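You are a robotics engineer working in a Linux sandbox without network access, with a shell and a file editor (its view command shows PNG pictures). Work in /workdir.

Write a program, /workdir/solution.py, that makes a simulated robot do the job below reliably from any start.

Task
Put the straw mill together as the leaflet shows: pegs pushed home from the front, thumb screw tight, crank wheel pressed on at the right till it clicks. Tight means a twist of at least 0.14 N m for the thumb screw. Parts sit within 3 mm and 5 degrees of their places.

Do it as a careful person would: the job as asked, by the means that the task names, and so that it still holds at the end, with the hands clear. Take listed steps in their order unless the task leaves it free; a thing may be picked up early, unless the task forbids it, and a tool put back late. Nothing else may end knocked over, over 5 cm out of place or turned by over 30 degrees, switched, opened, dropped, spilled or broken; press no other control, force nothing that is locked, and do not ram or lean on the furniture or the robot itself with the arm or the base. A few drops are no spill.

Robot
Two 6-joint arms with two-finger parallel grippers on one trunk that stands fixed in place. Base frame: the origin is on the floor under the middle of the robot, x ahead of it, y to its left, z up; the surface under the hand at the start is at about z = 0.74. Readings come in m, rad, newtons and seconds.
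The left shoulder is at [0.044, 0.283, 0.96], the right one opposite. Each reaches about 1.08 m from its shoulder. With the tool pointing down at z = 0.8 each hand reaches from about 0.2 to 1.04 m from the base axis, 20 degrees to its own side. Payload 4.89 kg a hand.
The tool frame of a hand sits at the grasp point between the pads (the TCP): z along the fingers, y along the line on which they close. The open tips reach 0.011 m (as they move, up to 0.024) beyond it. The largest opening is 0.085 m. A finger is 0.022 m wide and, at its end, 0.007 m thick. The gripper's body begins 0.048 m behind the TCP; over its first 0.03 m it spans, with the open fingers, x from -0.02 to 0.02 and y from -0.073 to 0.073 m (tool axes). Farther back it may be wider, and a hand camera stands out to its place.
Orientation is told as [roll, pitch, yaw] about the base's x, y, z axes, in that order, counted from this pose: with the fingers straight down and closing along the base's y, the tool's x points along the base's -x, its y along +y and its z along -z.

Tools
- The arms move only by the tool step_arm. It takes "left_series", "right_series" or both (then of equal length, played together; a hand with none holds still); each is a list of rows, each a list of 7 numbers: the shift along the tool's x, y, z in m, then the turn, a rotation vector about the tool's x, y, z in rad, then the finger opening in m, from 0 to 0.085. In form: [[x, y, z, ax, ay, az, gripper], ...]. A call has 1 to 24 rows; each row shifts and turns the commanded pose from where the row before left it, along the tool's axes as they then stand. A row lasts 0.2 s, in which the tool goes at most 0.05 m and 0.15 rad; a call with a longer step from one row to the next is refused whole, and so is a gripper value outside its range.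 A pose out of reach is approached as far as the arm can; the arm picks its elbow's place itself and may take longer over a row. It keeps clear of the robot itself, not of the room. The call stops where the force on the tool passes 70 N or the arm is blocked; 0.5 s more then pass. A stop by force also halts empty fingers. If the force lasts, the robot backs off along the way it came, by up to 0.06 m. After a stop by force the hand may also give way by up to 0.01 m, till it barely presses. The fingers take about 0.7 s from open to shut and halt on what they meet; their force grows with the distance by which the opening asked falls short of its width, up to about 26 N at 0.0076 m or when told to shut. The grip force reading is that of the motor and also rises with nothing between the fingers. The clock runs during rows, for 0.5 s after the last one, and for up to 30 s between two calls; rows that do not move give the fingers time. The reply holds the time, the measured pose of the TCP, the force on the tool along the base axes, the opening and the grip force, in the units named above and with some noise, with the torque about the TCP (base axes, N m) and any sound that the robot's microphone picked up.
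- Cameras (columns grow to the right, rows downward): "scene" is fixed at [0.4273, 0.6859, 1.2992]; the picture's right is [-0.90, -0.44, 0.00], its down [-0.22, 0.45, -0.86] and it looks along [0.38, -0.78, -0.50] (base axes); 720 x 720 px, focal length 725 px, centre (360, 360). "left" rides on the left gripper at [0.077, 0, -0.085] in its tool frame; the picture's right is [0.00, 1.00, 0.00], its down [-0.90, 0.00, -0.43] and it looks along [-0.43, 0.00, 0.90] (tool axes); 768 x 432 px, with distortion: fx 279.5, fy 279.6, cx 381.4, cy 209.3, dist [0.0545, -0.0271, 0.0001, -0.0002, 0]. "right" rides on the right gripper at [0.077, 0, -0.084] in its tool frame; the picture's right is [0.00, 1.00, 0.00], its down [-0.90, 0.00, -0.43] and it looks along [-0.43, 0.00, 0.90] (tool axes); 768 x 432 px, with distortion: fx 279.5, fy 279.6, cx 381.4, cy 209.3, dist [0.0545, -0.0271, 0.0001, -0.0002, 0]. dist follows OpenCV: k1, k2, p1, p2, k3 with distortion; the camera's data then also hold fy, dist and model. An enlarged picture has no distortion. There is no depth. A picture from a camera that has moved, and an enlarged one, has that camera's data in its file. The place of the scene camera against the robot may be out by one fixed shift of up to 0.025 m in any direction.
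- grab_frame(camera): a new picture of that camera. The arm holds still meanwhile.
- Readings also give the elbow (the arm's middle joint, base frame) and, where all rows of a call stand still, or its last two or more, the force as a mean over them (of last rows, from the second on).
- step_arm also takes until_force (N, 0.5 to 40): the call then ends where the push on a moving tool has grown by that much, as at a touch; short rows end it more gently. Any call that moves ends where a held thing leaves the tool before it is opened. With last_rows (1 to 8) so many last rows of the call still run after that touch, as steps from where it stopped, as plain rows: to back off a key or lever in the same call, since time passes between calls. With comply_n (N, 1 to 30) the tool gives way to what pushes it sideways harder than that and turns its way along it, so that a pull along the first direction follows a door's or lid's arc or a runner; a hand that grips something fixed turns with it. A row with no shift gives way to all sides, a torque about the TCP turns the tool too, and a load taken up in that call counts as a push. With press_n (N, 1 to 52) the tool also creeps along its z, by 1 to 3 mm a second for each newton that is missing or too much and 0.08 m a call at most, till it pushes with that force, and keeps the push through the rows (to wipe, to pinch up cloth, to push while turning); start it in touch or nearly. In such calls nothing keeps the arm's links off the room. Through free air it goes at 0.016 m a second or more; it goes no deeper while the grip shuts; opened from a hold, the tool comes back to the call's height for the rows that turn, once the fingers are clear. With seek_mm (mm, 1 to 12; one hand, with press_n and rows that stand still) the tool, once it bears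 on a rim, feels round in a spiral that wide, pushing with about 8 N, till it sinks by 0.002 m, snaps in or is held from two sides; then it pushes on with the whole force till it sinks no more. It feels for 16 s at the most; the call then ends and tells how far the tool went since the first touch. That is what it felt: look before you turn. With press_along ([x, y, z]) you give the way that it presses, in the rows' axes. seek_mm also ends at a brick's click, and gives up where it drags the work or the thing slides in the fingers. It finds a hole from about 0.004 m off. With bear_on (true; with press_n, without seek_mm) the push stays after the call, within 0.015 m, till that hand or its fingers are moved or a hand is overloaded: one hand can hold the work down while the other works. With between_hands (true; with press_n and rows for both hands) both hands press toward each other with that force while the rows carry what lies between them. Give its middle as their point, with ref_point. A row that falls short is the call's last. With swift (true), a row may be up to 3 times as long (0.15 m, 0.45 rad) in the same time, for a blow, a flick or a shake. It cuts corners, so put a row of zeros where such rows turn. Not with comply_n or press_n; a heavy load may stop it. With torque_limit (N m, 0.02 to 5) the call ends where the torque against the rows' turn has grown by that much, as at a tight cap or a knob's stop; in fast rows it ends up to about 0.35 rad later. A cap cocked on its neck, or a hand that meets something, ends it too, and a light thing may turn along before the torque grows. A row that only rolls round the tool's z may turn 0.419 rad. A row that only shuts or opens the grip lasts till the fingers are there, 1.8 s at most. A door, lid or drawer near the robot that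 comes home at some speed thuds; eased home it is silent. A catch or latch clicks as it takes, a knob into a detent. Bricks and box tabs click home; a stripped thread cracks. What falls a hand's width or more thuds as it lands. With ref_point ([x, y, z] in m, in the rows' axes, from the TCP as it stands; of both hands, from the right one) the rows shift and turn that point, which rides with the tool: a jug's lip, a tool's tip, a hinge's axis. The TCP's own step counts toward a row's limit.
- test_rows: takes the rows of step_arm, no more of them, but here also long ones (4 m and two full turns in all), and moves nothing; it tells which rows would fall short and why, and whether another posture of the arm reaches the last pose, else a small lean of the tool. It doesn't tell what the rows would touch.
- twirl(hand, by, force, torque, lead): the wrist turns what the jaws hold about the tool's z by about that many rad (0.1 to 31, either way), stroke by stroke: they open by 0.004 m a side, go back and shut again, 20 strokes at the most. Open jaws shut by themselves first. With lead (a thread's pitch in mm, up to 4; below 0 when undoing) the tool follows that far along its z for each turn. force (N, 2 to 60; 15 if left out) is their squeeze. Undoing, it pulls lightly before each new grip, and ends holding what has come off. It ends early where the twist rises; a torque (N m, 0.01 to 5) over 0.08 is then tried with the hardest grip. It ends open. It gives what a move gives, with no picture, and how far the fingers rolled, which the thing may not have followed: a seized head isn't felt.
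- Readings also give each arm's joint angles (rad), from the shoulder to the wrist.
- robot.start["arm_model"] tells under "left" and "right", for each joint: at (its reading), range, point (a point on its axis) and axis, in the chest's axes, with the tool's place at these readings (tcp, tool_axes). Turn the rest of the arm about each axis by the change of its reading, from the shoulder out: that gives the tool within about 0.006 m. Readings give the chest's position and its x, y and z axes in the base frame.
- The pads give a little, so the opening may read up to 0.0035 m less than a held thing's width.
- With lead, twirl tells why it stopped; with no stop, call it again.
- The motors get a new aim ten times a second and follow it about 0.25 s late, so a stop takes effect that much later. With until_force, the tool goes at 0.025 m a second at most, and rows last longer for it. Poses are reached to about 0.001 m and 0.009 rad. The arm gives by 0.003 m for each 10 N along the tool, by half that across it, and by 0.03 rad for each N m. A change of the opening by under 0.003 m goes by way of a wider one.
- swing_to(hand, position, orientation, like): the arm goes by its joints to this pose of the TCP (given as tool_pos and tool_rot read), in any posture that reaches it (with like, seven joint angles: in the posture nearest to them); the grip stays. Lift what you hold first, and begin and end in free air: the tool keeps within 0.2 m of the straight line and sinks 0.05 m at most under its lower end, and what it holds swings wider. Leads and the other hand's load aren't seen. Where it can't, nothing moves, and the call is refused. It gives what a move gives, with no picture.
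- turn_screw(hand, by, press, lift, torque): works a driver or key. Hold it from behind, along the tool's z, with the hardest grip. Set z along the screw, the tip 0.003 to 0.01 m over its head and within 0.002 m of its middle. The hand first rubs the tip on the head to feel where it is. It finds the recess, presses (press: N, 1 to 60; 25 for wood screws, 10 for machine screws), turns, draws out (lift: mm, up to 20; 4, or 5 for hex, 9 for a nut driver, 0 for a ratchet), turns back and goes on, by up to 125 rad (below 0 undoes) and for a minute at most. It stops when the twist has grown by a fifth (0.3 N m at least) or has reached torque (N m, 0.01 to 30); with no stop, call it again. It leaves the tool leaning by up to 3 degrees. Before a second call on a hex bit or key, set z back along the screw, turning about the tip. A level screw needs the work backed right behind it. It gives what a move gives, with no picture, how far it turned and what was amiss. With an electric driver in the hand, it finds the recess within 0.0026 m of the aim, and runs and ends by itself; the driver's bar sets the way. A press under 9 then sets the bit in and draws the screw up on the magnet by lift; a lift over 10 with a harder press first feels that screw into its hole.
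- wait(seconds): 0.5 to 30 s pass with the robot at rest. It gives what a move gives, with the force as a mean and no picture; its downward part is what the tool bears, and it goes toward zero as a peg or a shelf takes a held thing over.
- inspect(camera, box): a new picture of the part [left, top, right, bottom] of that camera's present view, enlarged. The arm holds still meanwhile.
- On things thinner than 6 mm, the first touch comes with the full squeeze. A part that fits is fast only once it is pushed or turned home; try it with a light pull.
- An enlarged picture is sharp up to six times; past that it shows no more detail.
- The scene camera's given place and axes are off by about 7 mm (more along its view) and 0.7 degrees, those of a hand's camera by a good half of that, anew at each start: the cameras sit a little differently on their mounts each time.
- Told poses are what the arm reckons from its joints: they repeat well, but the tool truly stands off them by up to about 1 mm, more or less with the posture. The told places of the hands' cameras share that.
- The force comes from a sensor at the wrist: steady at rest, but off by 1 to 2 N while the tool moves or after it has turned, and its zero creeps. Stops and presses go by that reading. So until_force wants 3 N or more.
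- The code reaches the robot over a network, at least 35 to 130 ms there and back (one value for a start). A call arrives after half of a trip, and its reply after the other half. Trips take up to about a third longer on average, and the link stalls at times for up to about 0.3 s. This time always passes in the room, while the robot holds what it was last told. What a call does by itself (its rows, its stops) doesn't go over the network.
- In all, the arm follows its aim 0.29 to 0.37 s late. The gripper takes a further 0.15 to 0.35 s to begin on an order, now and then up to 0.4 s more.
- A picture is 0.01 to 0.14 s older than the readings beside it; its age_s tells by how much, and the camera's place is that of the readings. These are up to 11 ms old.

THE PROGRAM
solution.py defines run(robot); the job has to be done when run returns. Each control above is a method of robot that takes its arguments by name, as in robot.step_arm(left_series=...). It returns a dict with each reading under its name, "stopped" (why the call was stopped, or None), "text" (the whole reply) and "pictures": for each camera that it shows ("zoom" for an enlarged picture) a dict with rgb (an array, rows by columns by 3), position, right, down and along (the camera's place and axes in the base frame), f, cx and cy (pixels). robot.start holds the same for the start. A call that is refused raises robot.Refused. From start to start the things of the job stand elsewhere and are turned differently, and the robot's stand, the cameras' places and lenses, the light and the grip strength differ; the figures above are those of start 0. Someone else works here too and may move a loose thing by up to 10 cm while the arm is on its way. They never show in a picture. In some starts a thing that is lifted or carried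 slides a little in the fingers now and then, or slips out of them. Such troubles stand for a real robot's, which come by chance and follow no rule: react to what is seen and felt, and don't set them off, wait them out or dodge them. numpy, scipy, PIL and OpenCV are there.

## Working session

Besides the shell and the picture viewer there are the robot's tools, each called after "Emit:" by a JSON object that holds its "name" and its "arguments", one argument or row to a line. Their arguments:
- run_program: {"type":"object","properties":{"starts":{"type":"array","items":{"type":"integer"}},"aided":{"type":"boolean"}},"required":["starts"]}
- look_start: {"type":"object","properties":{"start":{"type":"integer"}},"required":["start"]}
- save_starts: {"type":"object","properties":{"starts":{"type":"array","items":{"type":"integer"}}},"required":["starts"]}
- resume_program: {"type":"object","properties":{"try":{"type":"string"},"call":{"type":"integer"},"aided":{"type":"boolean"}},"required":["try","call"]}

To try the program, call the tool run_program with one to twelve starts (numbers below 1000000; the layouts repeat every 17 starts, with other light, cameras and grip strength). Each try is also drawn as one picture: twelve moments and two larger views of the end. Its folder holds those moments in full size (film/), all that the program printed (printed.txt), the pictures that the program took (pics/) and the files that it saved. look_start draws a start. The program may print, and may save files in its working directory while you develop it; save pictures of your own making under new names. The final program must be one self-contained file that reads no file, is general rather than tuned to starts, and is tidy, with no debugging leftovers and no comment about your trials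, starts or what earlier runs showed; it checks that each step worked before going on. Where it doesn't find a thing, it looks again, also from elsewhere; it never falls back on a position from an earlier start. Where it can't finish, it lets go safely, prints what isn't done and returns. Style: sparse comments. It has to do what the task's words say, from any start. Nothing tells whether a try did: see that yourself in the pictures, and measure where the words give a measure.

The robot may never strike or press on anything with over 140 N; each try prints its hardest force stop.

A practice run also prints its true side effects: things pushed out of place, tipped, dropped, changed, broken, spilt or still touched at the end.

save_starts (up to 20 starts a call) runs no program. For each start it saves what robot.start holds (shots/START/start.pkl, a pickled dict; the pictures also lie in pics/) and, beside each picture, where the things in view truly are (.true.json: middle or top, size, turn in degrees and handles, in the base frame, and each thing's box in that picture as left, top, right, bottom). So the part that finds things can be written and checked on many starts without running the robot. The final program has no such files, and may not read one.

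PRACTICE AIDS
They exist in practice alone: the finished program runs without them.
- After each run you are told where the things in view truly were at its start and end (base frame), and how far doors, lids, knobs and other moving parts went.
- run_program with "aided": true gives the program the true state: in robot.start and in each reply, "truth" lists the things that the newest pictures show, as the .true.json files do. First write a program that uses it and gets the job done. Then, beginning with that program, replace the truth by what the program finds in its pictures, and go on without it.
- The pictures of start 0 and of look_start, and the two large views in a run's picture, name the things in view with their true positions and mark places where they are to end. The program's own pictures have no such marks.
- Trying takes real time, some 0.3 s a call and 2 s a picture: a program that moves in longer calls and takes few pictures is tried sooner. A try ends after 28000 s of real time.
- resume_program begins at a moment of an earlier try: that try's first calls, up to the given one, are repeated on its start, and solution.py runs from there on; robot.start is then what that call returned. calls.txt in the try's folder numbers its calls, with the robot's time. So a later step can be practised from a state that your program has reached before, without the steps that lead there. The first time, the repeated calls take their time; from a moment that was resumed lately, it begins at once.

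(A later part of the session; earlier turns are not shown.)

```bash
cd /workdir; cat src/h_bench.py; cat src/k_job.py
```

```text
# ---------------------------------------------------------------- the bench

class Bench:
    """What stands on the table, and the looking that finds it."""

    def __init__(self, rig):
        self.rig, self.mill = rig, None
        self.fixtures, self.loose, self.mounted = [], [], []
        self.clutter = np.zeros((0, 3))

    def things(self, but=None):
        return [b for b in self.fixtures + self.mounted + self.loose if b is not but]

    def obstacles(self, hand, but=None):
        return Obstacles(self.things(but) + self.rig.other(hand).bodies(), self.clutter)

    def move(self, hand, goal):
        rows = route(hand, goal, self.obstacles(hand))
        if rows is None:
            raise Setback(f'no clear way for the {hand.side} arm')
        if not hand.play(rows):
            raise Setback(f'the {hand.side} arm was stopped on its way: {self.rig.state["stopped"]}')
        hand.resync(0.3)

    def park(self, hand):
        if norm(hand.T[:3, 3] - hand.home[:3, 3]) > 0.02:
            self.move(hand, hand.home)

    def travel(self, hand, goal):
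        self.park(self.rig.other(hand))
        self.move(hand, goal)

    def face(self, hand, target, distance, heading=0.0, lean=(0, 0), above=0.0):
        """Brings a hand's camera to bear on the target, if there is room for that."""
        obstacles = Obstacles(self.things(), self.clutter)
        for farther in (1, 1.15, 1.3, 1.5):
            for T in vantages(hand, target, distance * farther, heading, lean):
                if T[2, 3] > TABLE + above and obstacles.arm_gap(hand, T) > 0.025:
                    self.travel(hand, T)
                    return True
        return False

    def overlook(self, targets, heading=0.0):
        """Wide views of the targets from high above, each by the nearer hand."""
        views = []
        for hand in self.rig.hands:
            for target in targets:
                nearer = norm(target - hand.shoulder) <= norm(target - self.rig.other(hand).shoulder)
                if nearer and self.face(hand, target, 0.44, heading, above=0.32):
                    views.append(self.rig.photo(hand.side))
        return views

    def find_mill(self):
        views = []
        for x, y in ((0.8, 0.12), (0.55, 0.2), (0.9, 0.4), (0.5, 0.5)):
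            views += self.overlook(np.array([(x, -y, TABLE), (x, y, TABLE)]))
            chart = Chart(views, (0.3, -0.7), (1.2, 0.7), 5 * MM)
            for _, T in chart.search('mill', turned(Z, range(0, 180, 15)), 3):
                self.mill = Body('mill', T).loosen(T, (0.02, 0.02, MM), (0, 0, 0.2))
                fit(views, [self.mill], [self.mill.slack], blurs=(8, 5))
                if self.calibrate(views) > 0.75:
                    self.fixtures.append(self.mill)
                    return views
                for slack in [*self.rig.mounts.values(), *(v.slack for v in views)]:
                    slack.x = np.zeros(6)
        raise Setback("the mill's frame was not found")

    def calibrate(self, views, blurs=(4, 2.5, 1.5)):
        """Fits the mill together with the mounts of the hands' cameras."""
        slacks = [self.mill.slack] + [self.rig.mounts[h.side] for h in self.rig.hands]
        fit(views, [self.mill], slacks, blurs=blurs)
        fit(views, [self.mill], slacks + [v.slack for v in views], blurs=(1, 0.5, 0.3))
        return support(views, self.mill)[0]

    def align_scene(self):
        for hand in self.rig.hands:
            self.park(hand)
        wide, mount = self.rig.photo('scene'), self.rig.mounts['scene']
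        for trace in trace_all([wide], [self.mill], [], MM):
            du, dv = trace.best_shift(40)
            mount.x[3:5] += dv / wide.f, -du / wide.f
        close = self.rig.shoot(None, apply(self.mill.T, self.mill.shape.corners), 0.02)
        fit([wide, close], [self.mill], [mount], blurs=(1.5, 1, 0.5, 0.3))
        note('scene', support([close], self.mill), mount.x * 1000)  #dbg
        return wide

    def find_leaflet(self, views):
        """The leaflet stands behind the mill and faces its front, which the bare frame does not tell."""
        M = self.mill.T
        chart = Chart(views, M[:2, 3] - 0.55, M[:2, 3] + 0.55, 7 * MM, [self.mill])
        slope = turn(X * np.radians(53.5))
        headings = turned(Z, [a + b for a in (0, 180) for b in range(-16, 17, 4)])
        found = []
        for score, T in chart.search('leaflet', [pose(R=M[:3, :3]) @ h @ slope for h in headings], 6):
            leaflet = Body('leaflet', T).loosen(T, (0.03, 0.03, 0.5 * MM), (0.01, 0, 0.1), T @ inv(slope))
            fit(views, [leaflet], [leaflet.slack], [self.mill], (10, 6, 3, 1.5))
            found.append((score + support(views, leaflet, [self.mill], 1.0)[0], leaflet))
        score, leaflet = max(found, key=lambda f: f[0])
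        note('leaflet', [round(f[0], 2) for f in found], leaflet.T[:2, 3])  #dbg
        if score < 0.9:
            return False
        if apply(inv(M), leaflet.middle)[1] < 0:
            self.mill.loosen(pose((TABLE - M[2, 3]) * Z) @ M @ turn(Z * np.pi), (0.01, 0.01, MM), (0, 0, 0.05))
        self.fixtures.append(leaflet)
        return True

    def around_mill(self, heading=0.0):
        spots = [(0.32, 0.12), (0.32, -0.12), (0.1, -0.2), (0.1, 0.2)]
        return self.overlook(apply(self.mill.T, [(s * x, y, 0) for s in (1, -1) for x, y in spots]), heading)

    def survey(self):
        views = self.find_mill() + self.around_mill()
        self.calibrate(views)
        scene = self.align_scene()
        if not self.find_leaflet(views + [scene]):
            views += self.overlook(apply(self.mill.T, [(x, y, 0) for x in (-0.2, 0.2) for y in (-0.35, 0.35)]))
            if not self.find_leaflet(views + [scene]):
                raise Setback('the leaflet was not found')
        close = []
        for hand in self.rig.hands:
            for heading, lean in ((-90, (15, 20)), (0, (35, 0)), (0, (0, 0)), (90, (15, -20))):
                if self.face(hand, self.mill.middle, 0.25, heading, lean):
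                    close.append(self.rig.shoot(hand, apply(self.mill.T, self.mill.shape.corners)))
        note('calib', self.calibrate(views + close, (2.5, 1.5)), len(close), self.mill.T[:3, 3] * 1000, *[self.rig.mounts[h.side].x * 1000 for h in self.rig.hands])  #dbg
        self.find(views, [step.kind for step in STEPS] + ['block'])
        self.map_table(views)

    def resurvey(self, kinds):
        views = self.around_mill()
        self.loose, self.fixtures = [], [b for b in self.fixtures if b.kind != 'block']
        missing = self.find(views, kinds + ['block'])
        self.find(views, missing, True)
        self.map_table(views)

    def chart(self, views):
        corners = apply(self.mill.T, list(itertools.product((-0.56, 0.56), (-0.34, 0.34), (0,))))
        return Chart(views, corners.min(0), corners.max(0), 2.5 * MM, self.things())

    def candidates(self, chart, kind, stances):
        """Bodies that both the colours and the edges speak for, each with a score."""
        for score, T in chart.search(kind, [h @ s for s in stances for h in headings(kind, s)], 7):
            body = Body(kind, T).loosen(T, 5 * MM, (0.01, 0.01, 0.15))
            views = [v for v in chart.views if v.holds(v.project(body.middle), 20)]
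            views = sorted(views, key=lambda v: norm(v.T[:3, 3] - body.middle) / v.f)[:5]
            fit(views, [body], [body.slack], self.things(), (3, 1.5, 0.6))
            share, samples = support(views, body, self.things())
            if share > 0.62 and samples > 60 and score > 0.3:
                yield share + score / 2, body

    def find(self, views, kinds, any_stance=False):
        """Adds things of these kinds from the views, and returns the kinds that it did not find."""
        chart, missing = self.chart(views), list(kinds)
        found = [c for kind in sorted(set(kinds))
                 for c in self.candidates(chart, kind, STANCES[kind][:None if any_stance else 1])]
        for score, body in sorted(found, key=lambda c: -c[0]):
            skin = apply(body.T, body.shape.skin)
            shared = max(np.mean(b.shape.distance(apply(inv(b.T), skin)) < -MM) for b in self.things()
                         if {b.kind, body.kind} != {'screw', 'block'})
            if body.kind in missing and shared < 0.1:
                note('found', body.kind, score, body.middle * 1000)  #dbg
                missing.remove(body.kind)
                (self.fixtures if body.kind == 'block' else self.loose).append(body)
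                if 'roller' in body.kind and chart.bare(apply(body.T, [(0, -0.03, 0), (0, 0.03, 0)])).max() < 0.5:
                    self.fixtures.append(Body('cradle', pose((TABLE + 25 * MM - body.T[2, 3]) * Z) @ body.T))
        return missing

    def map_table(self, views):
        """Notes how far the table goes, and takes whatever else hides its green top for a low obstacle."""
        chart = self.chart(views)
        bare = ndimage.binary_opening(chart.level(0)[0][0] > 0.7, iterations=6)
        top = cv2.fillConvexPoly(np.zeros(bare.shape, np.uint8), cv2.convexHull(np.argwhere(bare)[:, ::-1]), 1)
        inland = ndimage.distance_transform_edt(top) * chart.cell
        self.spots = np.dstack([chart.grid, inland])[::8, ::8].reshape(-1, 4)
        filled, layers = inland > 0.01, []
        for height in np.arange(5, 21, 5) * MM:
            colours, bare = chart.level(height)
            filled = ndimage.binary_opening(filled & (bare < 0.4) & (colours.sum(0) > 0.5), np.ones((4, 4)))
            layers.append(chart.grid[filled] + height * Z)
        self.clutter = np.vstack(layers)

    def stations(self, part, stances, count=4):
        """Free places to set the part down: spread out, away from the table's edge and within easy reach."""
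        taken = cKDTree(Obstacles(self.things(part), self.clutter).points[::3, :2])
        spots, inland = self.spots[:, :3], self.spots[:, 3]
        room = np.minimum(taken.query(spots[:, :2])[0], inland - 0.01) - part.shape.radius
        reach = np.max([norm(spots - h.shoulder) for h in self.rig.hands], axis=0)
        cost = np.where(room > 0.012, 2 * reach + norm(spots - part.middle) - 8 * np.minimum(room, 0.04), np.inf)
        places = []
        while count and cost.min() < np.inf:
            spot, count = spots[cost.argmin()], count - 1
            cramped = 2 * ramp(room[cost.argmin()], 0.04, 0.012)
            cost[norm(spots - spot) < 0.13] = np.inf
            for T in (h @ s for s in stances for h in turned(Z, range(0, 360, 30))):
                places.append(on_table(pose(spot - apply(T, part.shape.middle) * [1, 1, 0]) @ T, 1.5 + cramped))
        return places

    def at_rest(self, part):
        """The part's pose, levelled and put at the height of what it lies on, if it is that near to such a pose."""
        T = part.T
        up = max([*np.eye(3), *-np.eye(3)], key=lambda axis: T[2, :3] @ axis)
        if 'roller' in part.kind:
            T, up = T @ turn(X * -np.arctan2(T[2, 1], T[2, 2])), Z
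        if T[2, :3] @ up > np.cos(0.1):
            about = pose(part.shape.middle)
            T = T @ about @ turn(np.cross(up, T[2, :3])) @ inv(about)
        floors = {'cradle': 5 * MM, 'block': 4 * MM, 'mill': 14 * MM}
        under = [floors[b.kind] for b in self.fixtures
                 if b.kind in floors and (np.abs(apply(inv(b.T), part.middle)) < b.shape.hi)[:2].all()]
        rise = TABLE + max(under, default=0) - apply(T, part.shape.corners)[:, 2].min()
        return pose(rise * Z) @ T if abs(rise) < 4 * MM else T

    def relocate(self, hand, part, blurs=(3, 1.5, 0.7, 0.3)):
        """Fits a loose part afresh from near by. Tells whether it is there."""
        T = self.at_rest(part)
        view = self.rig.shoot(hand, apply(T, part.shape.corners), 0.015)
        part.loosen(T, (5 * MM, 5 * MM, 0.3 * MM), (0.005, 0.005, 0.15))
        fit([view], [part], [part.slack], self.things(), blurs)
        share, samples = support([view], part, self.things())
        note('  relocate', part.kind, share, samples, part.slack.x * 1000); show(view, [part], self.things())  #dbg
        return share > 0.65

    def sight(self, hand, spot=None):
        """Fits the held part and, near the given spot, the mill as this hand sees it. Returns the mill's pose."""
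        part, T, pads = hand.load, hand.T @ inv(hand.grip), hand.T @ pose(0.016 * Z)
        part.loosen(T, 0, 0)
        mill, points = Body('mill', self.mill.T), apply(T, part.shape.corners)
        others = self.things(self.mill) + [mill, part]
        snapshot(self, 'sight', hand, spot)  #dbg
        if spot is None:
            views = [self.rig.shoot(hand, points)]
        else:
            points = np.vstack([points, spot])
            views = [self.rig.shoot(hand, points, 0.04), self.rig.shoot(None, points, 0.05)]
            mill.loosen(mill.T, MM, 0.003, pose(spot))
            views[1].slack = Slack(2 * MM, 0.002)
            fit(views, [mill], [mill.slack, views[1].slack], others, (1, 0.5, 0.25))

        def refine(start, freedom):
            part.loosen(start, np.array([freedom, 1, freedom]) * 0.5 * MM, np.array([1, freedom, 1]) * 0.005, pads)
            fit(views, [part], [part.slack], others)
            return support(views, part, others)[0], part.T

        share, found = refine(T, 1 if spot is None else 4)
        if share < 0.8:
            slid = [pads @ pose(np.array([x, 0, z]) * MM) @ A @ inv(pads) @ T for A in turned(Y, range(-30, 31, 5))
                    for x, z in ((0, 0), (-5, 0), (5, 0), (0, -5), (0, 5))]
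            slid.sort(key=lambda S: -support(views, part.loosen(S, 0, 0), others, 1.5)[0])
            other = max((refine(S, 8) for S in slid[:4]), key=lambda pair: pair[0])
            note('  slid?', share, other[0])  #dbg
            if other[0] > share + 0.04:
                share, found = other
        part.loosen(found, 0, 0)
        note('  sight', part.kind, *[support([v], part, others) for v in views], (inv(pads) @ found @ inv(T) @ pads)[:3, 3] * 1000, rotvec(inv(pads) @ found @ inv(T) @ pads) * 1000, *([] if spot is None else ['mill', *[support([v], mill, others) for v in views], mill.slack.x[:3] * 1000])); [show(v, [part, mill], others) for v in views]  #dbg
        if share < 0.55:
            raise Setback(f'the {part.kind} is not seen in the fingers')
        hand.grip = inv(part.T) @ hand.T
        return mill.T

    def examine(self, hand, part, goal):
        """Fits a mounted part, and returns its pose in the mill's frame with the share of its edges borne out."""
        mill = Body('mill', self.mill.T).loosen(self.mill.T, MM, 0.003, pose(part.middle))
        others, points = self.things(self.mill) + [mill], apply(part.T, part.shape.corners)
        snapshot(self, 'examine', hand, goal)  #dbg
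        views = [self.rig.shoot(hand, points, 0.03), self.rig.shoot(None, points, 0.05)]
        views[1].slack = Slack(2 * MM, 0.002)
        fit(views, [mill], [mill.slack, views[1].slack], others, (1, 0.5, 0.25))
        part.loosen(mill.T @ goal, 2 * MM, 0.04)
        fit(views, [part], [part.slack], others, (2, 1, 0.5, 0.25))
        found, share = inv(mill.T) @ part.T, support(views, part, others)[0]
        note('  examine', part.kind, *[support([v], part, others) for v in views], found[:3, 3] * 1000, np.degrees(rotvec(found @ inv(goal)))); [show(v, [part, mill], others) for v in views]  #dbg
        part.loosen(self.mill.T @ found, 0, 0)
        return found, share


# ---------------------------------------------------------------- the job

class Job:
    def __init__(self, robot):
        self.rig = Rig(robot)
        self.bench = Bench(self.rig)

    def choose(self, step):
        """The part to take for this step, and the first leg of its way."""
        bench, best = self.bench, None
        for legs, stances, count in ((1, 0, 0), (2, 1, 4), (3, None, 2)):
            for part in [b for b in bench.loose if b.kind == step.kind]:
                part.loosen(bench.at_rest(part), 0, 0)
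                targets = seats(step, bench.mill.T) + bench.stations(part, STANCES[part.kind][:stances], count)
                obstacles = Obstacles(bench.things(part), bench.clutter)
                leg = Planner(self.rig.hands, part, targets, obstacles).first_leg(legs)
                if leg and (best is None or leg.cost < best[1].cost):
                    best = part, leg
            if best and best[1].cost < 6 * legs:
                break
        if best is None:
            raise Setback(f'no way was found to bring the {step.kind} to its place')
        note('plan', step.name, best[1].hand.side, float(best[1].cost), 'seat' if best[1].target.seat else best[1].target.T[:3, 3] * 1000, best[1].target.short, best[1].grip[:3, 3] * 1000)  #dbg
        return best

    def pick(self, part, leg):
        """Takes the part up. Returns False, with empty fingers, if it lies otherwise than the plan assumed."""
        bench, hand, planned = self.bench, leg.hand, part.T @ leg.grip
        hand.set_opening(leg.opening)
        bench.travel(hand, planned @ pose(-HOVER * Z))
        if not bench.relocate(hand, part):
            raise Setback(f'the {part.kind} is not where it was')
        tool = part.T @ leg.grip
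        if np.any(np.array(offset(tool, planned)) > (4 * MM, 0.07)):
            return False
        hand.line(tool @ pose(-0.035 * Z), 0.01)
        if not hand.line(tool, 0.004, until_force=6):
            hand.line(tool @ pose(-HOVER * Z))
            raise Setback(f'the fingers met something on the way to the {part.kind}')
        note('  at part', (inv(tool) @ hand.T)[:3, 3] * 1000, rotvec(inv(tool) @ hand.T) * 1000)  #dbg
        hand.set_opening(leg.width - 0.012)
        note('  closed', hand.width * 1000, float(hand.read('gripper_force')), hand.force)  #dbg
        if not -4.5 * MM < hand.width - leg.width < 2 * MM:
            hand.set_opening(leg.opening)
            hand.line(tool @ pose(-HOVER * Z))
            raise Setback(f'the fingers did not close on the {part.kind} as they should')
        bench.loose.remove(part)
        hand.load, hand.grip = part, inv(part.T) @ hand.T
        hand.shift(LIFT * Z)
        bench.sight(hand)
        return True

    def set_down(self, hand, place):
        bench, part = self.bench, hand.load
        bench.travel(hand, pose(LIFT * Z) @ place.T @ hand.grip)
        bench.sight(hand)
        tool = place.T @ hand.grip
        hand.line(pose(8 * MM * Z) @ tool, 0.01)
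        hand.line(pose(-2 * MM * Z) @ tool, 1.5 * MM, until_force=4)
        note('  down', (hand.T - tool)[:3, 3] * 1000, hand.force)  #dbg
        part.loosen(hand.T @ inv(hand.grip), 0, 0)
        bench.loose.append(part)
        hand.load = None
        hand.set_opening(hand.width + place.margin + MM)
        hand.line(hand.aim @ pose(-HOVER * Z), 0.012)

    def mount(self, hand, step, place):
        bench, part = self.bench, hand.load
        goal = pose(step.way * place.short) @ inv(bench.mill.T) @ place.T
        spot = apply(bench.mill.T, goal[:3, 3] + (step.entry if step.depth > 0.05 and step.way[2] else 0))
        checkpoint(self, mount=(hand.side, step.name, place.T, place.margin, place.short))  #dbg

        def tool(mill, shift):
            return mill @ pose(shift) @ goal @ hand.grip

        bench.travel(hand, tool(bench.mill.T, step.standoff))
        mill = bench.sight(hand, spot)
        hand.line(tool(mill, step.entry), 0.006)
        u, v = np.roll(step.way, 1), np.roll(step.way, 2)
        for attempt in range(6):
            mill = bench.sight(hand, spot)
            way = mill[:3, :3] @ step.way
            left = (tool(mill, 0 * Z) - hand.T)[:3, 3] @ way
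            free = True
            if left > step.depth - 2 * MM:
                hand.line(tool(mill, -(step.depth + 1.5 * MM) * step.way), 2 * MM)
                note('  aim', (tool(mill, -step.depth * step.way) - hand.T)[:3, 3] @ mill[:3, :3] * 1000, rotvec(tool(mill, 0 * Z) @ inv(hand.T)) @ mill[:3, :3] * 1000)  #dbg
                k = np.linspace(0, 1, 24)
                radius, angle = np.interp(k, (0.15, 0.6, 0.85, 1), (0, 1.2, 1.2, 0)) * MM, 19 * k + attempt
                depth = step.depth - np.interp(k, (0, 0.15, 1), (-0.5, 1.5, 4)) * MM
                free = hand.play([tool(mill, r * (np.cos(a) * u + np.sin(a) * v) - d * step.way) for r, a, d in zip(radius, angle, depth)], until_force=14)
                left = (tool(mill, 0 * Z) - hand.T)[:3, 3] @ way
                note('  wiggled', (step.depth - left) * 1000, free, hand.force, hand.read('moment') * 100)  #dbg
            if free:
                hand.line(tool(mill, -(place.short or -3 * MM) * step.way), 2.5 * MM, until_force=6 + 2 * attempt)
            left = (tool(mill, 0 * Z) - hand.T)[:3, 3] @ way
            note('  in', (tool(mill, 0 * Z) - hand.T)[:3, 3] @ mill[:3, :3] * 1000, rotvec(tool(mill, 0 * Z) @ inv(hand.T)) @ mill[:3, :3] * 1000, hand.force, bool(self.rig.state['stopped']))  #dbg
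            if left < place.short + 1.5 * MM or (step.kind == 'wheel' and left < 0.009) or step.kind == 'screw':
                break
            hand.shift(-5 * MM * way, 0.005)
        else:
            raise Setback(f'the {step.name} does not go in')
        if step.kind in ('peg', 'wheel'):
            for force in (10, 20) + (30, 40) * (step.kind == 'wheel'):
                hand.shift(0.02 * way, MM, until_force=force)
                note('  push', force, (tool(mill, 0 * Z) - hand.T)[:3, 3] @ mill[:3, :3] * 1000, hand.force, tail(self.rig))
                if 'click' in self.rig.state['text']:
                    break
        if step.kind == 'screw':
            checkpoint(self)
            goal = self.tighten(hand, mill, goal)
        part.loosen(bench.mill.T @ goal, 0, 0)
        bench.mounted.append(part)
        hand.load = None
        hand.set_opening(hand.width + place.margin + MM)
        hand.play(straight(hand.aim, tool(mill, step.entry), 0.01) + straight(tool(mill, step.entry), tool(mill, step.standoff), 0.01))
        bench.examine(hand, part, goal)

    def tighten(self, hand, mill, goal):
        part, bench = hand.load, self.bench
        def screwed(T, angle, lead=1.25 * MM):
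            return axis @ pose(-Z * lead * angle / (2 * np.pi), rot(-Z * angle)) @ inv(axis) @ T
        axis = pose((hand.T @ inv(hand.grip))[:3, 3])
        bench.mounted.append(part)
        for k in range(14):
            T, stroke = hand.aim, 2.6 - hand.q[5] * hand.mirror[1]
            free = hand.play([screwed(T, a) for a in np.linspace(0, stroke, int(stroke / 0.14) + 2)[1:]], torque_limit=0.1)
            note('  stroke', stroke, free, hand.q[5], apply(inv(mill), hand.T[:3, 3]) * 1000, hand.width * 1000, hand.force, hand.read('moment') * 100, tail(self.rig))
            if not free:
                for limit in (0.1, 0.15, 0.2, 0.25):
                    T = hand.aim
                    ok = hand.play([screwed(T, a) for a in np.linspace(0, 0.7, 24)[1:]], torque_limit=limit)
                    note('  more', limit, ok, hand.q[5], hand.width * 1000, hand.force, hand.read('moment') * 100, tail(self.rig))
            hand.set_opening(0.041)
            found, share = bench.examine(hand, part, goal)
            goal = pose(found[2, 3] * Z, goal[:3, :3])
            if not free:
                break
            T = hand.aim
            T = pose(Z * ((mill @ goal @ hand.grip)[2, 3] - T[2, 3])) @ T
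            hand.play([screwed(T, a, 0) for a in np.linspace(0, -5.0, 38)[1:]])
            hand.set_opening(0.019)
        bench.mounted.pop()
        return goal

    def carry_out(self, step):
        for _ in range(8):
            part, leg = self.choose(step)
            try:
                if not self.pick(part, leg):
                    continue
                if leg.target.seat:
                    return self.mount(leg.hand, step, leg.target)
                self.set_down(leg.hand, leg.target)
            except Setback as setback:
                if leg.hand.load and leg.hand.width > leg.width - 4 * MM:
                    raise
                note('setback', setback)
                leg.hand.load = None
                self.bench.resurvey([s.kind for s in STEPS[len(self.bench.mounted):]])
        raise Setback('too many tries')
```

```bash
cd /workdir; cat src/y_dev.py src/probe5.py; cat dev/lib.py; ls dev runs; cat dev/p1.py dev/p3.py dev/rep.py dev/pic.py
```

```text
import pickle, time
np.set_printoptions(precision=1, suppress=True, linewidth=200)
LOG, PICS, CALLS = [], [], [0]
def note(*a):
    line = f'[{CALLS[0]}] ' + ' '.join(f'{v:.2f}' if isinstance(v, float) else '(' + ' '.join(f'{u:.2f}' if isinstance(u, float) else str(u) for u in v) + ')' if isinstance(v, tuple) else str(v) for v in a)
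    with open('log.txt', 'a') as f:
        f.write(line + '\n')
_call = Rig.call
def call(self, name, **kw):
    CALLS[0] += 1
    r = _call(self, name, **kw)
    if name == 'inspect':
        PICS.append((kw['camera'], r['pictures']['zoom'], {k: v for k, v in self.state.items() if k != 'pictures'}))
    with open('replies.txt', 'a') as f:
        f.write(f'[{CALLS[0]}] {name} ' + str({k: (len(v) if 'series' in k else v) for k, v in kw.items()}) + '\n' + r['text'] + '\n\n')
    return r
Rig.call = call
def show(view, bodies, others=()):
    im = view.rgb[:, :, ::-1].clip(0, 255).astype(np.uint8).copy()
    for t in trace_all([view], bodies, others, 0.001):
        gap, bel, W = t.match(0.0004)
        for p, b in zip(view.project(W), bel):
            cv2.circle(im, tuple(int(x) for x in p * 16), 14, (255, 255, 0) if b > .3 else (255, 0, 255), -1, cv2.LINE_AA, 4)
    cv2.imwrite(f'o{CALLS[0]:03d}{"s" if im.shape[0] > 600 else "h"}.jpg', im)
SNAPS = []
def frozen(b):
    def plain(b): return (b.kind, b.T.tolist())
    rig = b.rig
    return dict(calls=CALLS[0], mounts={k: m.x.tolist() for k, m in rig.mounts.items()}, fixtures=[plain(x) for x in b.fixtures], loose=[plain(x) for x in b.loose],
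                 mounted=[plain(x) for x in b.mounted], clutter=b.clutter.astype(np.float32), spots=b.spots.astype(np.float32), arm_model=rig.state['arm_model'],
                 hands=[(h.opening, h.load and plain(h.load), None if h.grip is None else h.grip.tolist(), h.camera.tolist(), h.aim.tolist()) for h in rig.hands],
                 lenses={k: {**v, 'rgb': v['rgb'].shape} for k, v in rig.lenses.items()}, state={k: v for k, v in rig.state.items() if k != 'pictures'})
def snapshot(b, what, hand, arg):
    SNAPS.append((what, hand and hand.side, arg, len(PICS), {**frozen(b), 'clutter': np.zeros((0, 3)), 'spots': np.zeros((0, 4))}))
def checkpoint(job, **extra):
    b = job.bench
    if b.mill is None or not hasattr(b, 'spots'): return
    pickle.dump({**frozen(b), 'extra': extra}, open(f'ck{CALLS[0]:03d}.pkl', 'wb'))
def thaw(robot, s):
    class Proxy:
        start = {**s['state'], 'pictures': {k: {**v, 'rgb': np.zeros(v['rgb'], np.uint8)} for k, v in s['lenses'].items()}}
        def __getattr__(self, k): return getattr(robot, k)
    job = Job(Proxy())
    def body(x): return Body(x[0], np.array(x[1]))
    b = job.bench
    for k, x in s['mounts'].items(): job.rig.mounts[k].x = np.array(x)
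    b.fixtures, b.loose, b.mounted = ([body(x) for x in s[k]] for k in ('fixtures', 'loose', 'mounted'))
    b.mill, b.clutter, b.spots = b.fixtures[0], s['clutter'].astype(float), s['spots'].astype(float)
    for h, (o, load, grip, cam, aim) in zip(job.rig.hands, s['hands']):
        h.opening, h.load, h.grip, h.camera, h.aim = o, load and body(load), grip and np.array(grip), np.array(cam), np.array(aim)
    job.extra = s.get('extra')
    return job
def restore(robot, blob):
    import base64, zlib
    s = pickle.loads(zlib.decompress(base64.b64decode(blob)))
    CALLS[0] = s['calls']
    return thaw(robot, s)
def tail(rig):
    return [l[:90] for l in rig.state['text'].split('\n') if not l.startswith(('left_', 'right_', 'clock', 'chest', 'left joints', 'right joints'))]

def run(robot):
    job = restore(robot, BLOB) if BLOB else Job(robot)
    try:
        if not BLOB:
            job.bench.survey()
        elif job.extra.get('mount'):
            side, name, T, margin, short = job.extra['mount']
            step = STEPS[len(job.bench.mounted)]
            T[:3, 3] = apply(job.bench.mill.T, step.goals[0][:3, 3] - step.way * short)
            job.mount(job.rig.hands[side == 'left'], STEPS[len(job.bench.mounted)], Place(T, None, margin, 0, short))
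        for step in STEPS[len(job.bench.mounted):]:
            checkpoint(job)
            job.carry_out(step)
    except Setback as e:
        note('SETBACK', e); print(e)
    finally:
        checkpoint(job)
        pickle.dump((robot.start, PICS, SNAPS), open('survey.pkl', 'wb'))
import glob,os,json,pickle,sys
_src=''.join(open(f).read() for f in sorted(glob.glob('/workdir/src/[a-m]_*.py')))
open('/workdir/dev/_all.py','w').write(_src)
exec(compile(_src,'/workdir/dev/_all.py','exec'))
np.set_printoptions(precision=2,suppress=True,linewidth=170)
def draw(view,bodies,others=(),k=1):
    im=cv2.resize(view.rgb[:,:,::-1].clip(0,255).astype(np.uint8),None,fx=k,fy=k,interpolation=cv2.INTER_CUBIC)
    for t in trace_all([view],bodies,others,0.001):
        gap,bel,W=t.match(0.0004)
        for p,b in zip(view.project(W),bel):
            cv2.circle(im,tuple(int(x) for x in ((p+.5)*k-.5)*16),12,(255,255,0) if b>.3 else (255,0,255),-1,cv2.LINE_AA,4)
    return im
def sheet(ims,cols,name='a'):
    h=max(i.shape[0] for i in ims); w=max(i.shape[1] for i in ims)
    ims=[cv2.copyMakeBorder(i,0,h-i.shape[0],0,w-i.shape[1],cv2.BORDER_CONSTANT) for i in ims]
    while len(ims)%cols: ims.append(ims[0]*0)
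    cv2.imwrite(f'/workdir/views/{name}.png',np.vstack([np.hstack(ims[i:i+cols]) for i in range(0,len(ims),cols)]))
def dims(views,body,slacks,others=(),fixed=(),blur=0.0004,round_axis=None):
    """least squares offsets of each distinct face coordinate"""
    idx={id(s):6*i for i,s in enumerate(slacks)}; n0=6*len(slacks); keys={}; rows=[]
    vals=[sorted(set(np.abs(body.shape.edges[np.abs(body.shape.edges[:,3+a])<1e-6][:,a]*1000).round(2))) for a in range(3)]
    for t in trace_all(views,[body],others,0.002):
        terms,gap,w=t.equations(blur)
        g=terms[2][1][:,:3]@body.pivot[:3,:3].T@body.T[:3,:3]
        E=body.shape.edges
        for i in range(len(gap)):
            r={}
            for s,J in terms:
                if id(s) in idx:
                    for j in range(6): r[idx[id(s)]+j]=J[i,j]
            e=E[norm(E[:,:3]-t.P[i]).argmin()]
            if round_axis is None:
                if np.abs(e[3:6]).max()>0.9999:
                  for a in range(3):
                    key=('xyz'[a],round(abs(e[a])*1000,2))
                    if abs(e[3+a])<1e-6 and key not in fixed: r[n0+keys.setdefault(key,len(keys))]=g[i,a]*(np.sign(e[a]) or 1)
            else:
                ax=round_axis; p=t.P[i]; rad=p-(p@ax)*ax
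                rim=abs(unit(g[i])@ax)>0.01
                if rim:
                    key=('a',round(e[:3]@ax*1000,1),round(norm(e[:3]-(e[:3]@ax)*ax)*1000,0))
                    if key[:2] not in fixed: r[n0+keys.setdefault(key,len(keys))]=g[i]@ax
                key=('r',round(norm((e[:3]-(e[:3]@ax)*ax) if rim else rad)*1000,1),0)
                if key[:2] not in fixed: r[n0+keys.setdefault(key,len(keys))]=g[i]@unit(rad)
            rows.append((r,gap[i],w[i]))
    N=n0+len(keys); J=np.zeros((len(rows),N))
    for i,(r,_,_) in enumerate(rows):
        for k,v in r.items(): J[i,k]=v
    gap=np.array([r[1] for r in rows]); w=np.array([r[2] for r in rows])
    prior=np.r_[np.concatenate([s.sigma for s in slacks]),np.full(len(keys),0.002)]**-2.
    H=np.diag(prior)+J.T@(J*w[:,None]); x=np.linalg.solve(H,J.T@(gap*w)-prior*np.r_[np.concatenate([s.x for s in slacks]),np.zeros(len(keys))])
    sd=np.sqrt(np.diag(np.linalg.inv(H)))
    print(body.kind,'; '.join(f'{k[0]}{k[1]}{"/%d"%k[2] if len(k)>2 else ""}->{k[1]+x[n0+keys[k]]*1000:.2f}({sd[n0+keys[k]]*1000:.2f})' for k in sorted(keys) if sd[n0+keys[k]]<0.0005))
NAMES={'long pale roller':'pale roller','short dark roller':'dark roller','brass saddle':'saddle','beech bridge':'bridge','locking peg':'peg','straw guide':'guide','thumb screw':'screw','crank wheel':'wheel','screw block':'block'}
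def truth(s):
    T={}
    for c in ['scene','left','right']:
        for t in json.load(open(f'/workdir/shots/{s%17}/pics/000_{c}.true.json'))['things']: T[(t['name'],tuple(t['centre']))]=t
    out=[]
    for t in T.values():
        if t['name'] in NAMES:
            k=NAMES[t['name']]; R=rot(Z*np.radians(t['yaw']+(180 if 'roller' in k else 0)))
            out.append(Body(k,pose(np.array(t['centre'])-R@SHAPES[k].middle,R)))
    return out
def true_mill(s):
    T=pickle.load(open('/workdir/dev/mills.pkl','rb'))[s%17]
    if s%17==15: return pose([.84,-.08,.74],rot(-Z*np.pi/2))
    if s%17==9: return pose([.73,.19,.74])
    return pose([min((.84,.89),key=lambda v:abs(v-T[0,3])),min((-.03,-.08,-.13),key=lambda v:abs(v-T[1,3])),.74],rot(-Z*np.pi/2))
import time
class Fake:
    class Refused(Exception): pass
    def __init__(s,start): s.start=start
def fake_rig(s): return Rig(Fake(pickle.load(open(f'/workdir/shots/{s}/start.pkl','rb'))))
def note(*a): print(*a)
def load_survey(folder,n=20):
    start,log=pickle.load(open(f'/workdir/runs/{folder}/survey.pkl','rb'))
    s=int(folder.split('start')[1]); rig=Rig(Fake(start)); views=[]; scene=[]
    for side,p,st in log[:n]:
        rig.state=st
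        (scene if side=='scene' else views).append(View(p,rig.mounts[side],[b for h in rig.hands for b in h.bodies()]))
    b=Bench(rig); M=true_mill(s); b.mill=Body('mill',M).loosen(M,(.02,.02,.001),(0,0,.2)); b.fixtures=[b.mill]; b.calibrate(views); b.find_leaflet(views[:10])
    return s,b,views,scene
_dev=open('/workdir/src/y_dev.py').read()
exec(_dev[_dev.index('def thaw'):_dev.index('def restore')])
def snapshot(*a): pass
def checkpoint(*a,**k): pass
SHOWN=[]
def show(v,bodies,others=()): SHOWN.append(draw(v,bodies,others))
def cases(folder,what=None):
    """yields (call, what, job, hand, arg, views): rig.photo replays the recorded pictures"""
    start,pics,snaps=pickle.load(open(f'/workdir/runs/{folder}/survey.pkl','rb'))
    for j,(w,side,arg,i,s) in enumerate(snaps):
        if what and w!=what: continue
        job=thaw(Fake(None),s); rig=job.rig; views=[]
        for cam,p,st in pics[i:i+3]:
            if st['clock']>s['state']['clock']+1.5 and views and not np.allclose(st[f'{side}_tool_pos'],s['state'][f'{side}_tool_pos'],atol=4e-4): break
            rig.state=st; views.append(View(p,rig.mounts[cam],[b for h in rig.hands for b in h.bodies()]))
        queue=list(views); rig.photo=lambda *a,queue=queue: queue.pop(0)
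        yield s['calls'],w,job,side and rig.hands[side=='left'],arg,views
dev:
_all.py
c1.py
col.pkl
f1.py
f2.py
g1.py
lib.py
m1.py
m2.py
mills.pkl
mont.py
o1.txt
o2.txt
p1.py
p2.py
p3.py
pic.py
r1.py
r2.py
r3.py
r4.py
r5.py
r6.py
r7.py
rep.py
rough.py
s1.py
s2.py
s3.py
s4.py
t.py
t2.py
t3.py

runs:
002_start9
004_start2
005_start0
006_start4
007_start17
007_start2
007_start3
007_start5
007_start6
007_start9
008_start3
008_start9
009_start1
009_start11
009_start15
009_start16
009_start2
009_start4
009_start6
009_start8
010_start5
010_start8
011_start0
011_start5
012_start0
012_start3
012_start5
013_start0
013_start3
013_start5
014_start5
015_start5
016_start5
from lib import *
for s in map(int,sys.argv[1:]):
    rig=fake_rig(s); M=true_mill(s); mill=Body('mill',M); loose=truth(s); fx=[mill]+[Body('cradle',b.T) for b in loose if 'roller' in b.kind]
    out=[]
    for st in STEPS:
        t=time.time()
        part=[b for b in loose if b.kind==st.kind][0]; loose.remove(part)
        ob=Obstacles(fx+loose,np.zeros((0,3)))
        leg=Planner(rig.hands,part,seats(st,M),ob).first_leg(1)
        if leg:
            a,b=part.T@leg.grip,leg.target.T@leg.grip
            out.append(f"{st.name[:2]} {leg.hand.side[0]}{leg.cost:.1f}{'^'*int(leg.target.short*250+.1)} {np.degrees(np.arccos(-a[2,2]*.99999)):.0f}/{np.degrees(np.arccos(-b[2,2]*.99999)):.0f} {time.time()-t:.0f}s")
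        else: out.append(f"{st.name[:2]} ---- {time.time()-t:.0f}s")
        fx.append(Body(st.kind,M@(pose(-.022*Z) if st.kind=='screw' else np.eye(4))@st.goals[0]))
    print(s,'|'.join(out),flush=True)
from lib import *
import lib
lib.note=lambda *a:None
ims=[]
for f in sys.argv[2:]:
    s,b,views,scene=load_survey(f); rig=b.rig; M=b.mill.T
    miss=b.find(views[:10],[st.kind for st in STEPS]+['block']); b.map_table(views[:10])
    err=[min([norm(q.middle-c.middle) for c in b.things() if c.kind==q.kind]+[1]) for q in truth(s)]
    out=[f'miss{miss} err{max(err)*1000:.1f} cr{sum(q.kind=="cradle" for q in b.fixtures)}']
    im=np.zeros((280,450,3),np.uint8)
    for P,c in [(b.spots[b.spots[:,3]>0][:,:3],(0,120,0))]+[(apply(q.T,q.shape.skin),(255,200,100)) for q in b.things()]+[(b.clutter[b.clutter[:,2]>TABLE+z*MM],(0,10*z,255)) for z in (4,9,14,19)]:
        Q=apply(inv(M),P)/.0025; im[(140-Q[:,1]).astype(int).clip(0,279),(225+Q[:,0]).astype(int).clip(0,449)]=c
    cv2.putText(im,str(s),(5,270),0,.6,(255,255,255)); ims.append(im)
    for st in STEPS:
        t=time.time(); legs=[]
        for part in [q for q in b.loose if q.kind==st.kind]:
            ob=Obstacles(b.things(part),b.clutter)
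            leg=Planner(rig.hands,part,seats(st,M),ob).first_leg(1)
            if not leg or leg.cost>6: leg=Planner(rig.hands,part,seats(st,M)+b.stations(part,STANCES[st.kind][:1]),ob).first_leg(2)
            if not leg: leg=Planner(rig.hands,part,seats(st,M)+b.stations(part,STANCES[st.kind],2),ob).first_leg(3)
            legs.append((leg.cost if leg else 99,leg,part))
        _,leg,part=min(legs,key=lambda l:l[0]); b.loose.remove(part)
        if leg:
            p,q=part.T@leg.grip,leg.target.T@leg.grip
            if leg.cost>3.3: out.append(f"{st.name[:2]} {leg.hand.side[0]}{leg.cost:.1f}{'' if leg.target.seat else 'S'} {np.degrees(np.arccos(-p[2,2]*.99999)):.0f}/{np.degrees(np.arccos(-q[2,2]*.99999)):.0f} {time.time()-t:.0f}s")
        else: out.append(f"{st.name[:2]} ---- {time.time()-t:.0f}s")
        b.mounted.append(Body(st.kind,M@(pose(-.022*Z) if st.kind=='screw' else np.eye(4))@st.goals[0]))
    print(s,'|'.join(out),flush=True)
sheet(ims,4,sys.argv[1])
import sys,re
f,a,b,side=sys.argv[1],int(sys.argv[2]),int(sys.argv[3]),sys.argv[4]
for blk in open(f'/workdir/runs/{f}/replies.txt').read().split('\n\n['):
    L=blk.lstrip('[').split('\n'); n=int(L[0].split(']')[0])
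    if a<=n<=b:
        keep=[l.split(': ')[1] for l in L if re.match(side+r'_(tool_pos|ft_force|moment|width)',l)]
        rest=[l[:int(sys.argv[5]) if len(sys.argv)>5 else 70] for l in L[1:] if l and not re.match(r'(left_|right_|clock|chest|left joints|right joints)',l)]
        print(n,re.sub(r"[{}']|'box.*|_series|step_arm ",'',L[0].split('] ')[1]),*keep,*([] if 'inspect' in L[0] else rest))
"""pic.py folder cols width call...: the program's pictures by call number"""
import sys,pickle,cv2,numpy as np,re
f,cols,w=sys.argv[1],int(sys.argv[2]),int(sys.argv[3])
pics=pickle.load(open(f'/workdir/runs/{f}/survey.pkl','rb'))[1]
calls=[int(m) for m in re.findall(r'^\[(\d+)\] inspect',open(f'/workdir/runs/{f}/replies.txt').read(),re.M)]
ims=[]
for n in map(int,sys.argv[4:]):
    i=pics[calls.index(n)][1]['rgb'][:,:,::-1]; i=cv2.resize(i,(w,int(i.shape[0]*w/i.shape[1])),interpolation=cv2.INTER_AREA); cv2.putText(i,str(n),(3,14),0,.5,(0,255,255),1); ims.append(i)
while len(ims)%cols: ims.append(ims[-1]*0)
rows=[]
for k in range(0,len(ims),cols):
    h=max(i.shape[0] for i in ims[k:k+cols]); rows.append(np.hstack([cv2.copyMakeBorder(i,0,h-i.shape[0],0,0,0) for i in ims[k:k+cols]]))
cv2.imwrite('/workdir/views/a.png',np.vstack(rows))
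```

```bash
cd /workdir; cat runs/016_start5/log.txt | cut -c1-220; ls runs/016_start5 | head -80 | tr '\n' ' '
```

```text
[200]   sight screw (0.92 187) (0.95 167) [ 0.1  0.1 -0.7] [-2.3 -2.9  0.2] mill (0.96 336) (0.99 214) [ 0.3 -0.1  0.7]
[203]   sight screw (0.91 179) (0.95 160) [ 0.1 -0.1 -0. ] [-0.1  0.5  0. ] mill (0.98 320) (1.00 218) [ 0.4 -0.3  0.7]
[204]   aim [-0.2  0.  -1.8] [ 1.6 -0.3 -0.9]
[205]   wiggled 3.52 True [-0.3  0.1 -0.1] [-2. -3. -1.]
[206]   in [ 0.1 -0.2 -0.8] [-0.1 -1.4 -0.7] [ 0.1 -1.2  0.4] True
[208]   stroke 4.53 True 2.64 [ -0.8   1.7 185.5] 31.60 [ 0.  -4.4  6.5] [ 48.  33. -10.] []
[211]   examine screw (0.94 174) (0.98 70) [ -0.2   0.6 131.2] [ 0.1 -0.2  0. ]
[216]   stroke 4.99 True 2.63 [ -0.7   1.6 184.7] 31.60 [ 1.4 -4.4  6.7] [ 65.  26. -13.] []
[219]   examine screw (0.95 173) (0.97 69) [ -0.1   0.2 130. ] [ 0.2 -0.2  0. ]
[224]   stroke 5.00 True 2.64 [ -1.1   1.6 183.1] 31.60 [ 1.7 -4.5  5.7] [ 66.  36. -15.] []
[227]   examine screw (0.96 173) (1.00 68) [ -0.3   0.3 129.1] [-0.  -0.1 -0. ]
[232]   stroke 5.00 True 2.63 [ -0.7   1.8 182. ] 31.60 [ 1.3 -3.9  6.3] [ 63.  26. -13.] []
[235]   examine screw (0.94 173) (0.98 66) [  0.  -0. 128.] [-0.  -0.3  0. ]
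[240]   stroke 5.00 True 2.63 [ -0.7   1.6 181.1] 31.60 [ 2.6 -3.6  6.1] [ 58.  45. -13.] []
[243]   examine screw (0.95 173) (0.98 65) [ -0.3  -0.1 127.1] [-0.2  0.   0. ]
[248]   stroke 5.00 True 2.64 [ -0.8   1.5 180.2] 31.60 [ 1.7 -4.3  6.9] [ 66.  20. -14.] []
[251]   examine screw (0.95 173) (0.98 64) [ -0.   -0.3 126. ] [-0.1 -0.2  0. ]
[256]   stroke 5.00 True 2.63 [ -0.8   1.3 179.1] 31.60 [ 1.3 -3.3  6.9] [ 52.  16. -11.] []
[259]   examine screw (0.95 173) (0.98 61) [ -0.2  -0.2 125.1] [-0.2 -0.   0.1]
[264]   stroke 5.00 False 0.60 [ -0.5  -1.5 178.5] 31.60 [-0.4 -1.2  1.3] [ 19.  15. -22.] ['stopped in row 6 (right hand): the torque grew by the amount asked; the commanded pose is ']
[265]   more 0.10 False 0.62 31.60 [0.2 1.1 0.5] [-12.   3.  -6.] ['stopped in row 3 (right hand): the torque grew by the amount asked; the commanded pose is ']
[266]   more 0.15 False 0.65 31.60 [-0.4 -0.4  0.3] [  6.  -3. -22.] ['stopped in row 3 (right hand): the torque grew by the amount asked; the commanded pose is ']
[267]   more 0.20 False 0.70 31.60 [ 0.   0.3 -0.8] [ -1.   3. -26.] ['stopped in row 4 (right hand): the torque grew by the amount asked; the commanded pose is ']
[268]   more 0.25 False 0.80 31.60 [ 0.2 -0.3  0.8] [ 5.  1. -3.] ['stopped in row 5 (right hand): the torque grew by the amount asked; the commanded pose is ']
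[271]   examine screw (0.97 175) (0.95 134) [ -0.2   0.2 124.3] [0.  0.1 0. ]
[276]   examine screw (0.98 173) (0.97 148) [ -0.4   0.  124.4] [ 0.1  0.2 -0. ]
[276] plan back guide right 1.53 seat 0.00 [ 0.  5. 33.]
[279]   relocate guide 0.97 347 [ 1.8 -0.5  0.4 -0.2  0.5  0.1]
[281]   at part [-0.1  0.3  0.7] [-3.9  1.4 -4.3]
[282]   closed 54.00 39.60 [ 0.4 -0.4 -0.2]
[284]   sight guide (0.94 333) [0.1 1.3 0.4] [-0.3 -0.9 -5.4]
[288]   sight guide (0.00 0) (1.00 37) [ 0.5 -0.  -0.5] [0.3 5.2 0.1] mill (0.98 41) (0.97 395) [ 0.5 -0.1  0.4]
[291]   sight guide (0.00 0) (0.99 37) [ 0.2 -0.  -0.1] [0.3 2.1 0.1] mill (0.95 28) (0.97 408) [ 0.6 -0.1  0.4]
[292]   aim [ 0.5 -0.5 -0.6] [-2.4 -4.9  0.3]
[293]   wiggled 5.05 True [-1.1 -2.3  0.1] [-4. 10.  0.]
[294]   in [ 0.2  0.  -0.8] [-2.4 -2.9  0.3] [-0.3 -0.2  0.5] True
[298]   examine guide (0.00 0) (1.00 49) [-0.2 56.3 54.2] [-0.3  0.1 -0.2]
[298] plan front guide left 1.26 seat 0.00 [ 0.  20.1 27.1]
[302]   relocate guide 0.89 347 [ 0.9  0.   0.2  0.7 -1.7 -0.4]
[304]   at part [0.1 0.2 0.1] [ 1.2 -3.7  1.7]
[305]   closed 54.00 39.20 [0.3 0.  0.4]
[307]   sight guide (0.93 326) [-0.8  1.3 -0.4] [0.1 3.1 0.8]
[311]   sight guide (0.87 327) (0.98 205) [ 0.3 -0.2 -0.3] [ 1.4  2.3 -0.1] mill (0.97 321) (0.93 462) [1.2 0.3 0.8]
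[314]   sight guide (0.85 326) (0.97 205) [ 0.2  0.3 -0.3] [-0.6 -2.   2. ] mill (0.99 263) (0.92 505) [0.9 0.3 0.9]
[315]   aim [-0.1  0.1 -0.9] [-1.7 -3.1  2.4]
[316]   wiggled 4.77 True [-0.8 -0.5 -0.2] [1. 4. 2.]
[317]   in [ 0.3 -0.4 -0.6] [-1.7 -1.4  3.5] [ 0.9 -0.4  1.2] True
[321]   examine guide (0.78 347) (0.95 311) [  0.  -56.1  54.1] [-0.  -0.2 -0.1]
[321] plan crank wheel right 2.97 seat 0.00 [-13.    3.5  23.9]
[325]   relocate wheel 0.97 221 [ 0.3  0.7  0.4 -3.6  4.6  5. ]
[327]   at part [-1.3  0.3  0.9] [-2.3 -0.5 -1.2]
[328]   closed 54.00 36.40 [ 0.1 -0.4  0.8]
[330]   sight wheel (0.96 160) [ 0.2  1.4 -0.3] [-0.8  2.7 -2.3]
[333]   sight wheel (0.84 176) (1.00 43) [-1.6 -0.3  1.1] [  3.6 -49.3   1.9] mill (0.94 333) (0.93 293) [-0.1 -0.   0.7]
[336]   sight wheel (0.92 180) (1.00 25) [-0.3 -0.   0.2] [ 2.1 -6.7 -0.3] mill (0.98 229) (0.92 365) [-0.1  0.   0.7]
[337]   aim [-1.3  0.6  0.7] [ 4.6 -2.4  0.6]
[338]   wiggled 4.14 True [0.  1.6 1.5] [6. 0. 0.]
[339]   in [ 1.2 -0.3 -0.5] [ 3.8 -2.4  3.2] [ 0.7 -2.7  3. ] False
[340]   push 10 [ 1.2 -0.2 -0.5] [0.2 0.3 2.1] ['stopped in row 6 (right hand): the force on the tool changed by as much as was asked; the ']
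[341]   push 20 [ 1.9 -0.2 -0.7] [ 0.1 -0.7  3. ] ['stopped in row 11 (right hand): the force on the tool changed by as much as was asked; the']
[342]   push 30 [ 7.2  0.1 -0.2] [-0.4 -2.   0.2] ['stopped in row 20 (right hand): the force on the tool changed by as much as was asked; the']
[343]   push 40 [ 8.5 -0.2  0.3] [-3.6 -4.6  5.3] ['stopped in row 20 (right hand): the force on the tool changed by as much as was asked; the']
[347]   examine wheel (0.91 218) (1.00 10) [68.4  0.6 52. ] [ 0.6 -0.1 -0.4]
calls.txt ck196.pkl ck206.pkl ck276.pkl ck284.pkl ck298.pkl ck307.pkl ck321.pkl ck330.pkl ck347.pkl film film.png log.txt o200h.jpg o200s.jpg o203h.jpg o203s.jpg o211h.jpg o211s.jpg o219h.jpg o219s.jpg o227h.jpg o227s.jpg o235h.jpg o235s.jpg o243h.jpg o243s.jpg o251h.jpg o251s.jpg o259h.jpg o259s.jpg o271h.jpg o271s.jpg o276h.jpg o276s.jpg o279h.jpg o284h.jpg o288h.jpg o288s.jpg o291h.jpg o291s.jpg o298h.jpg o298s.jpg o302h.jpg o307h.jpg o311h.jpg o311s.jpg o314h.jpg o314s.jpg o321h.jpg o321s.jpg o325h.jpg o330h.jpg o333h.jpg o333s.jpg o336h.jpg o336s.jpg o347h.jpg o347s.jpg pics printed.txt replies.txt solution.py survey.pkl 
```

```bash
cd /workdir; grep -l "left the tool" runs/*/replies.txt; for f in $(grep -l "left the tool" runs/*/replies.txt); do d=$(dirname $f); n=$(awk '/^\[[0-9]+\]/{c=$1} /left the tool/{print c}' $f | tr -d '[]'); echo $d $n; for k in $n; do awk -v k=$k '{c=substr($1,2)+0; if (c>=k-9 && c<=k+2) print substr($0,1,150)}' $d/log.txt; done; done; grep -h "left the tool" runs/*/replies.txt | head -1; cat runs/016_start5/printed.txt | head -40
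```

```text
runs/012_start0/replies.txt
runs/013_start0/replies.txt
runs/012_start0 99
[90]   examine dark roller (0.94 175) (1.00 118) [ 0.2  0.7 91.4] [-3.4 -0.1 -0.2]
[90] plan saddle left 2.51 seat 0.00 [-3.3  0.  43.3]
[93]   relocate saddle 0.96 245 [-0.2 -1.1 -0.2  0.2  6.  -3.2]
[95]   at part [-0.3 -0.5  0.1] [-2.4  1.1 -3.6]
[96]   closed 12.00 25.50 [-0.2  0.1  0.2]
[98]   sight saddle (0.98 202) [-0.7  0.5 -0.3  1.9  2.8 -0.8]
[99] SETBACK the left arm was stopped on its way: stopped in row 16 (left hand): the held thing left the tool; the commanded pose is now the measured 
runs/013_start0 172
[163]   examine peg (0.99 96) (0.87 116) [-55.2 -28.3 137.5] [ 1.4 -0.5  0.3]
[163] plan right peg right 0.60 seat 0.00 [ -0.  -17.   17.7]
[166]   relocate peg 1.00 173 [ 1.4  0.1 -0.1 -0.8 -1.1  4.1]
[168]   at part [-0.4 -0.3 -0.5] [2.9 4.4 6.7]
[169]   closed 18.00 26.00 [-0.2  0.7  0.1]
[171]   sight peg (0.99 111) [-0.2  0.   0. ] [ 0.6 -0.6  4.7]
[172] setback the right arm was stopped on its way: stopped in row 8 (right hand): the held thing left the tool; the commanded pose is now the measure
stopped in row 16 (left hand): the held thing left the tool; the commanded pose is now the measured one
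```

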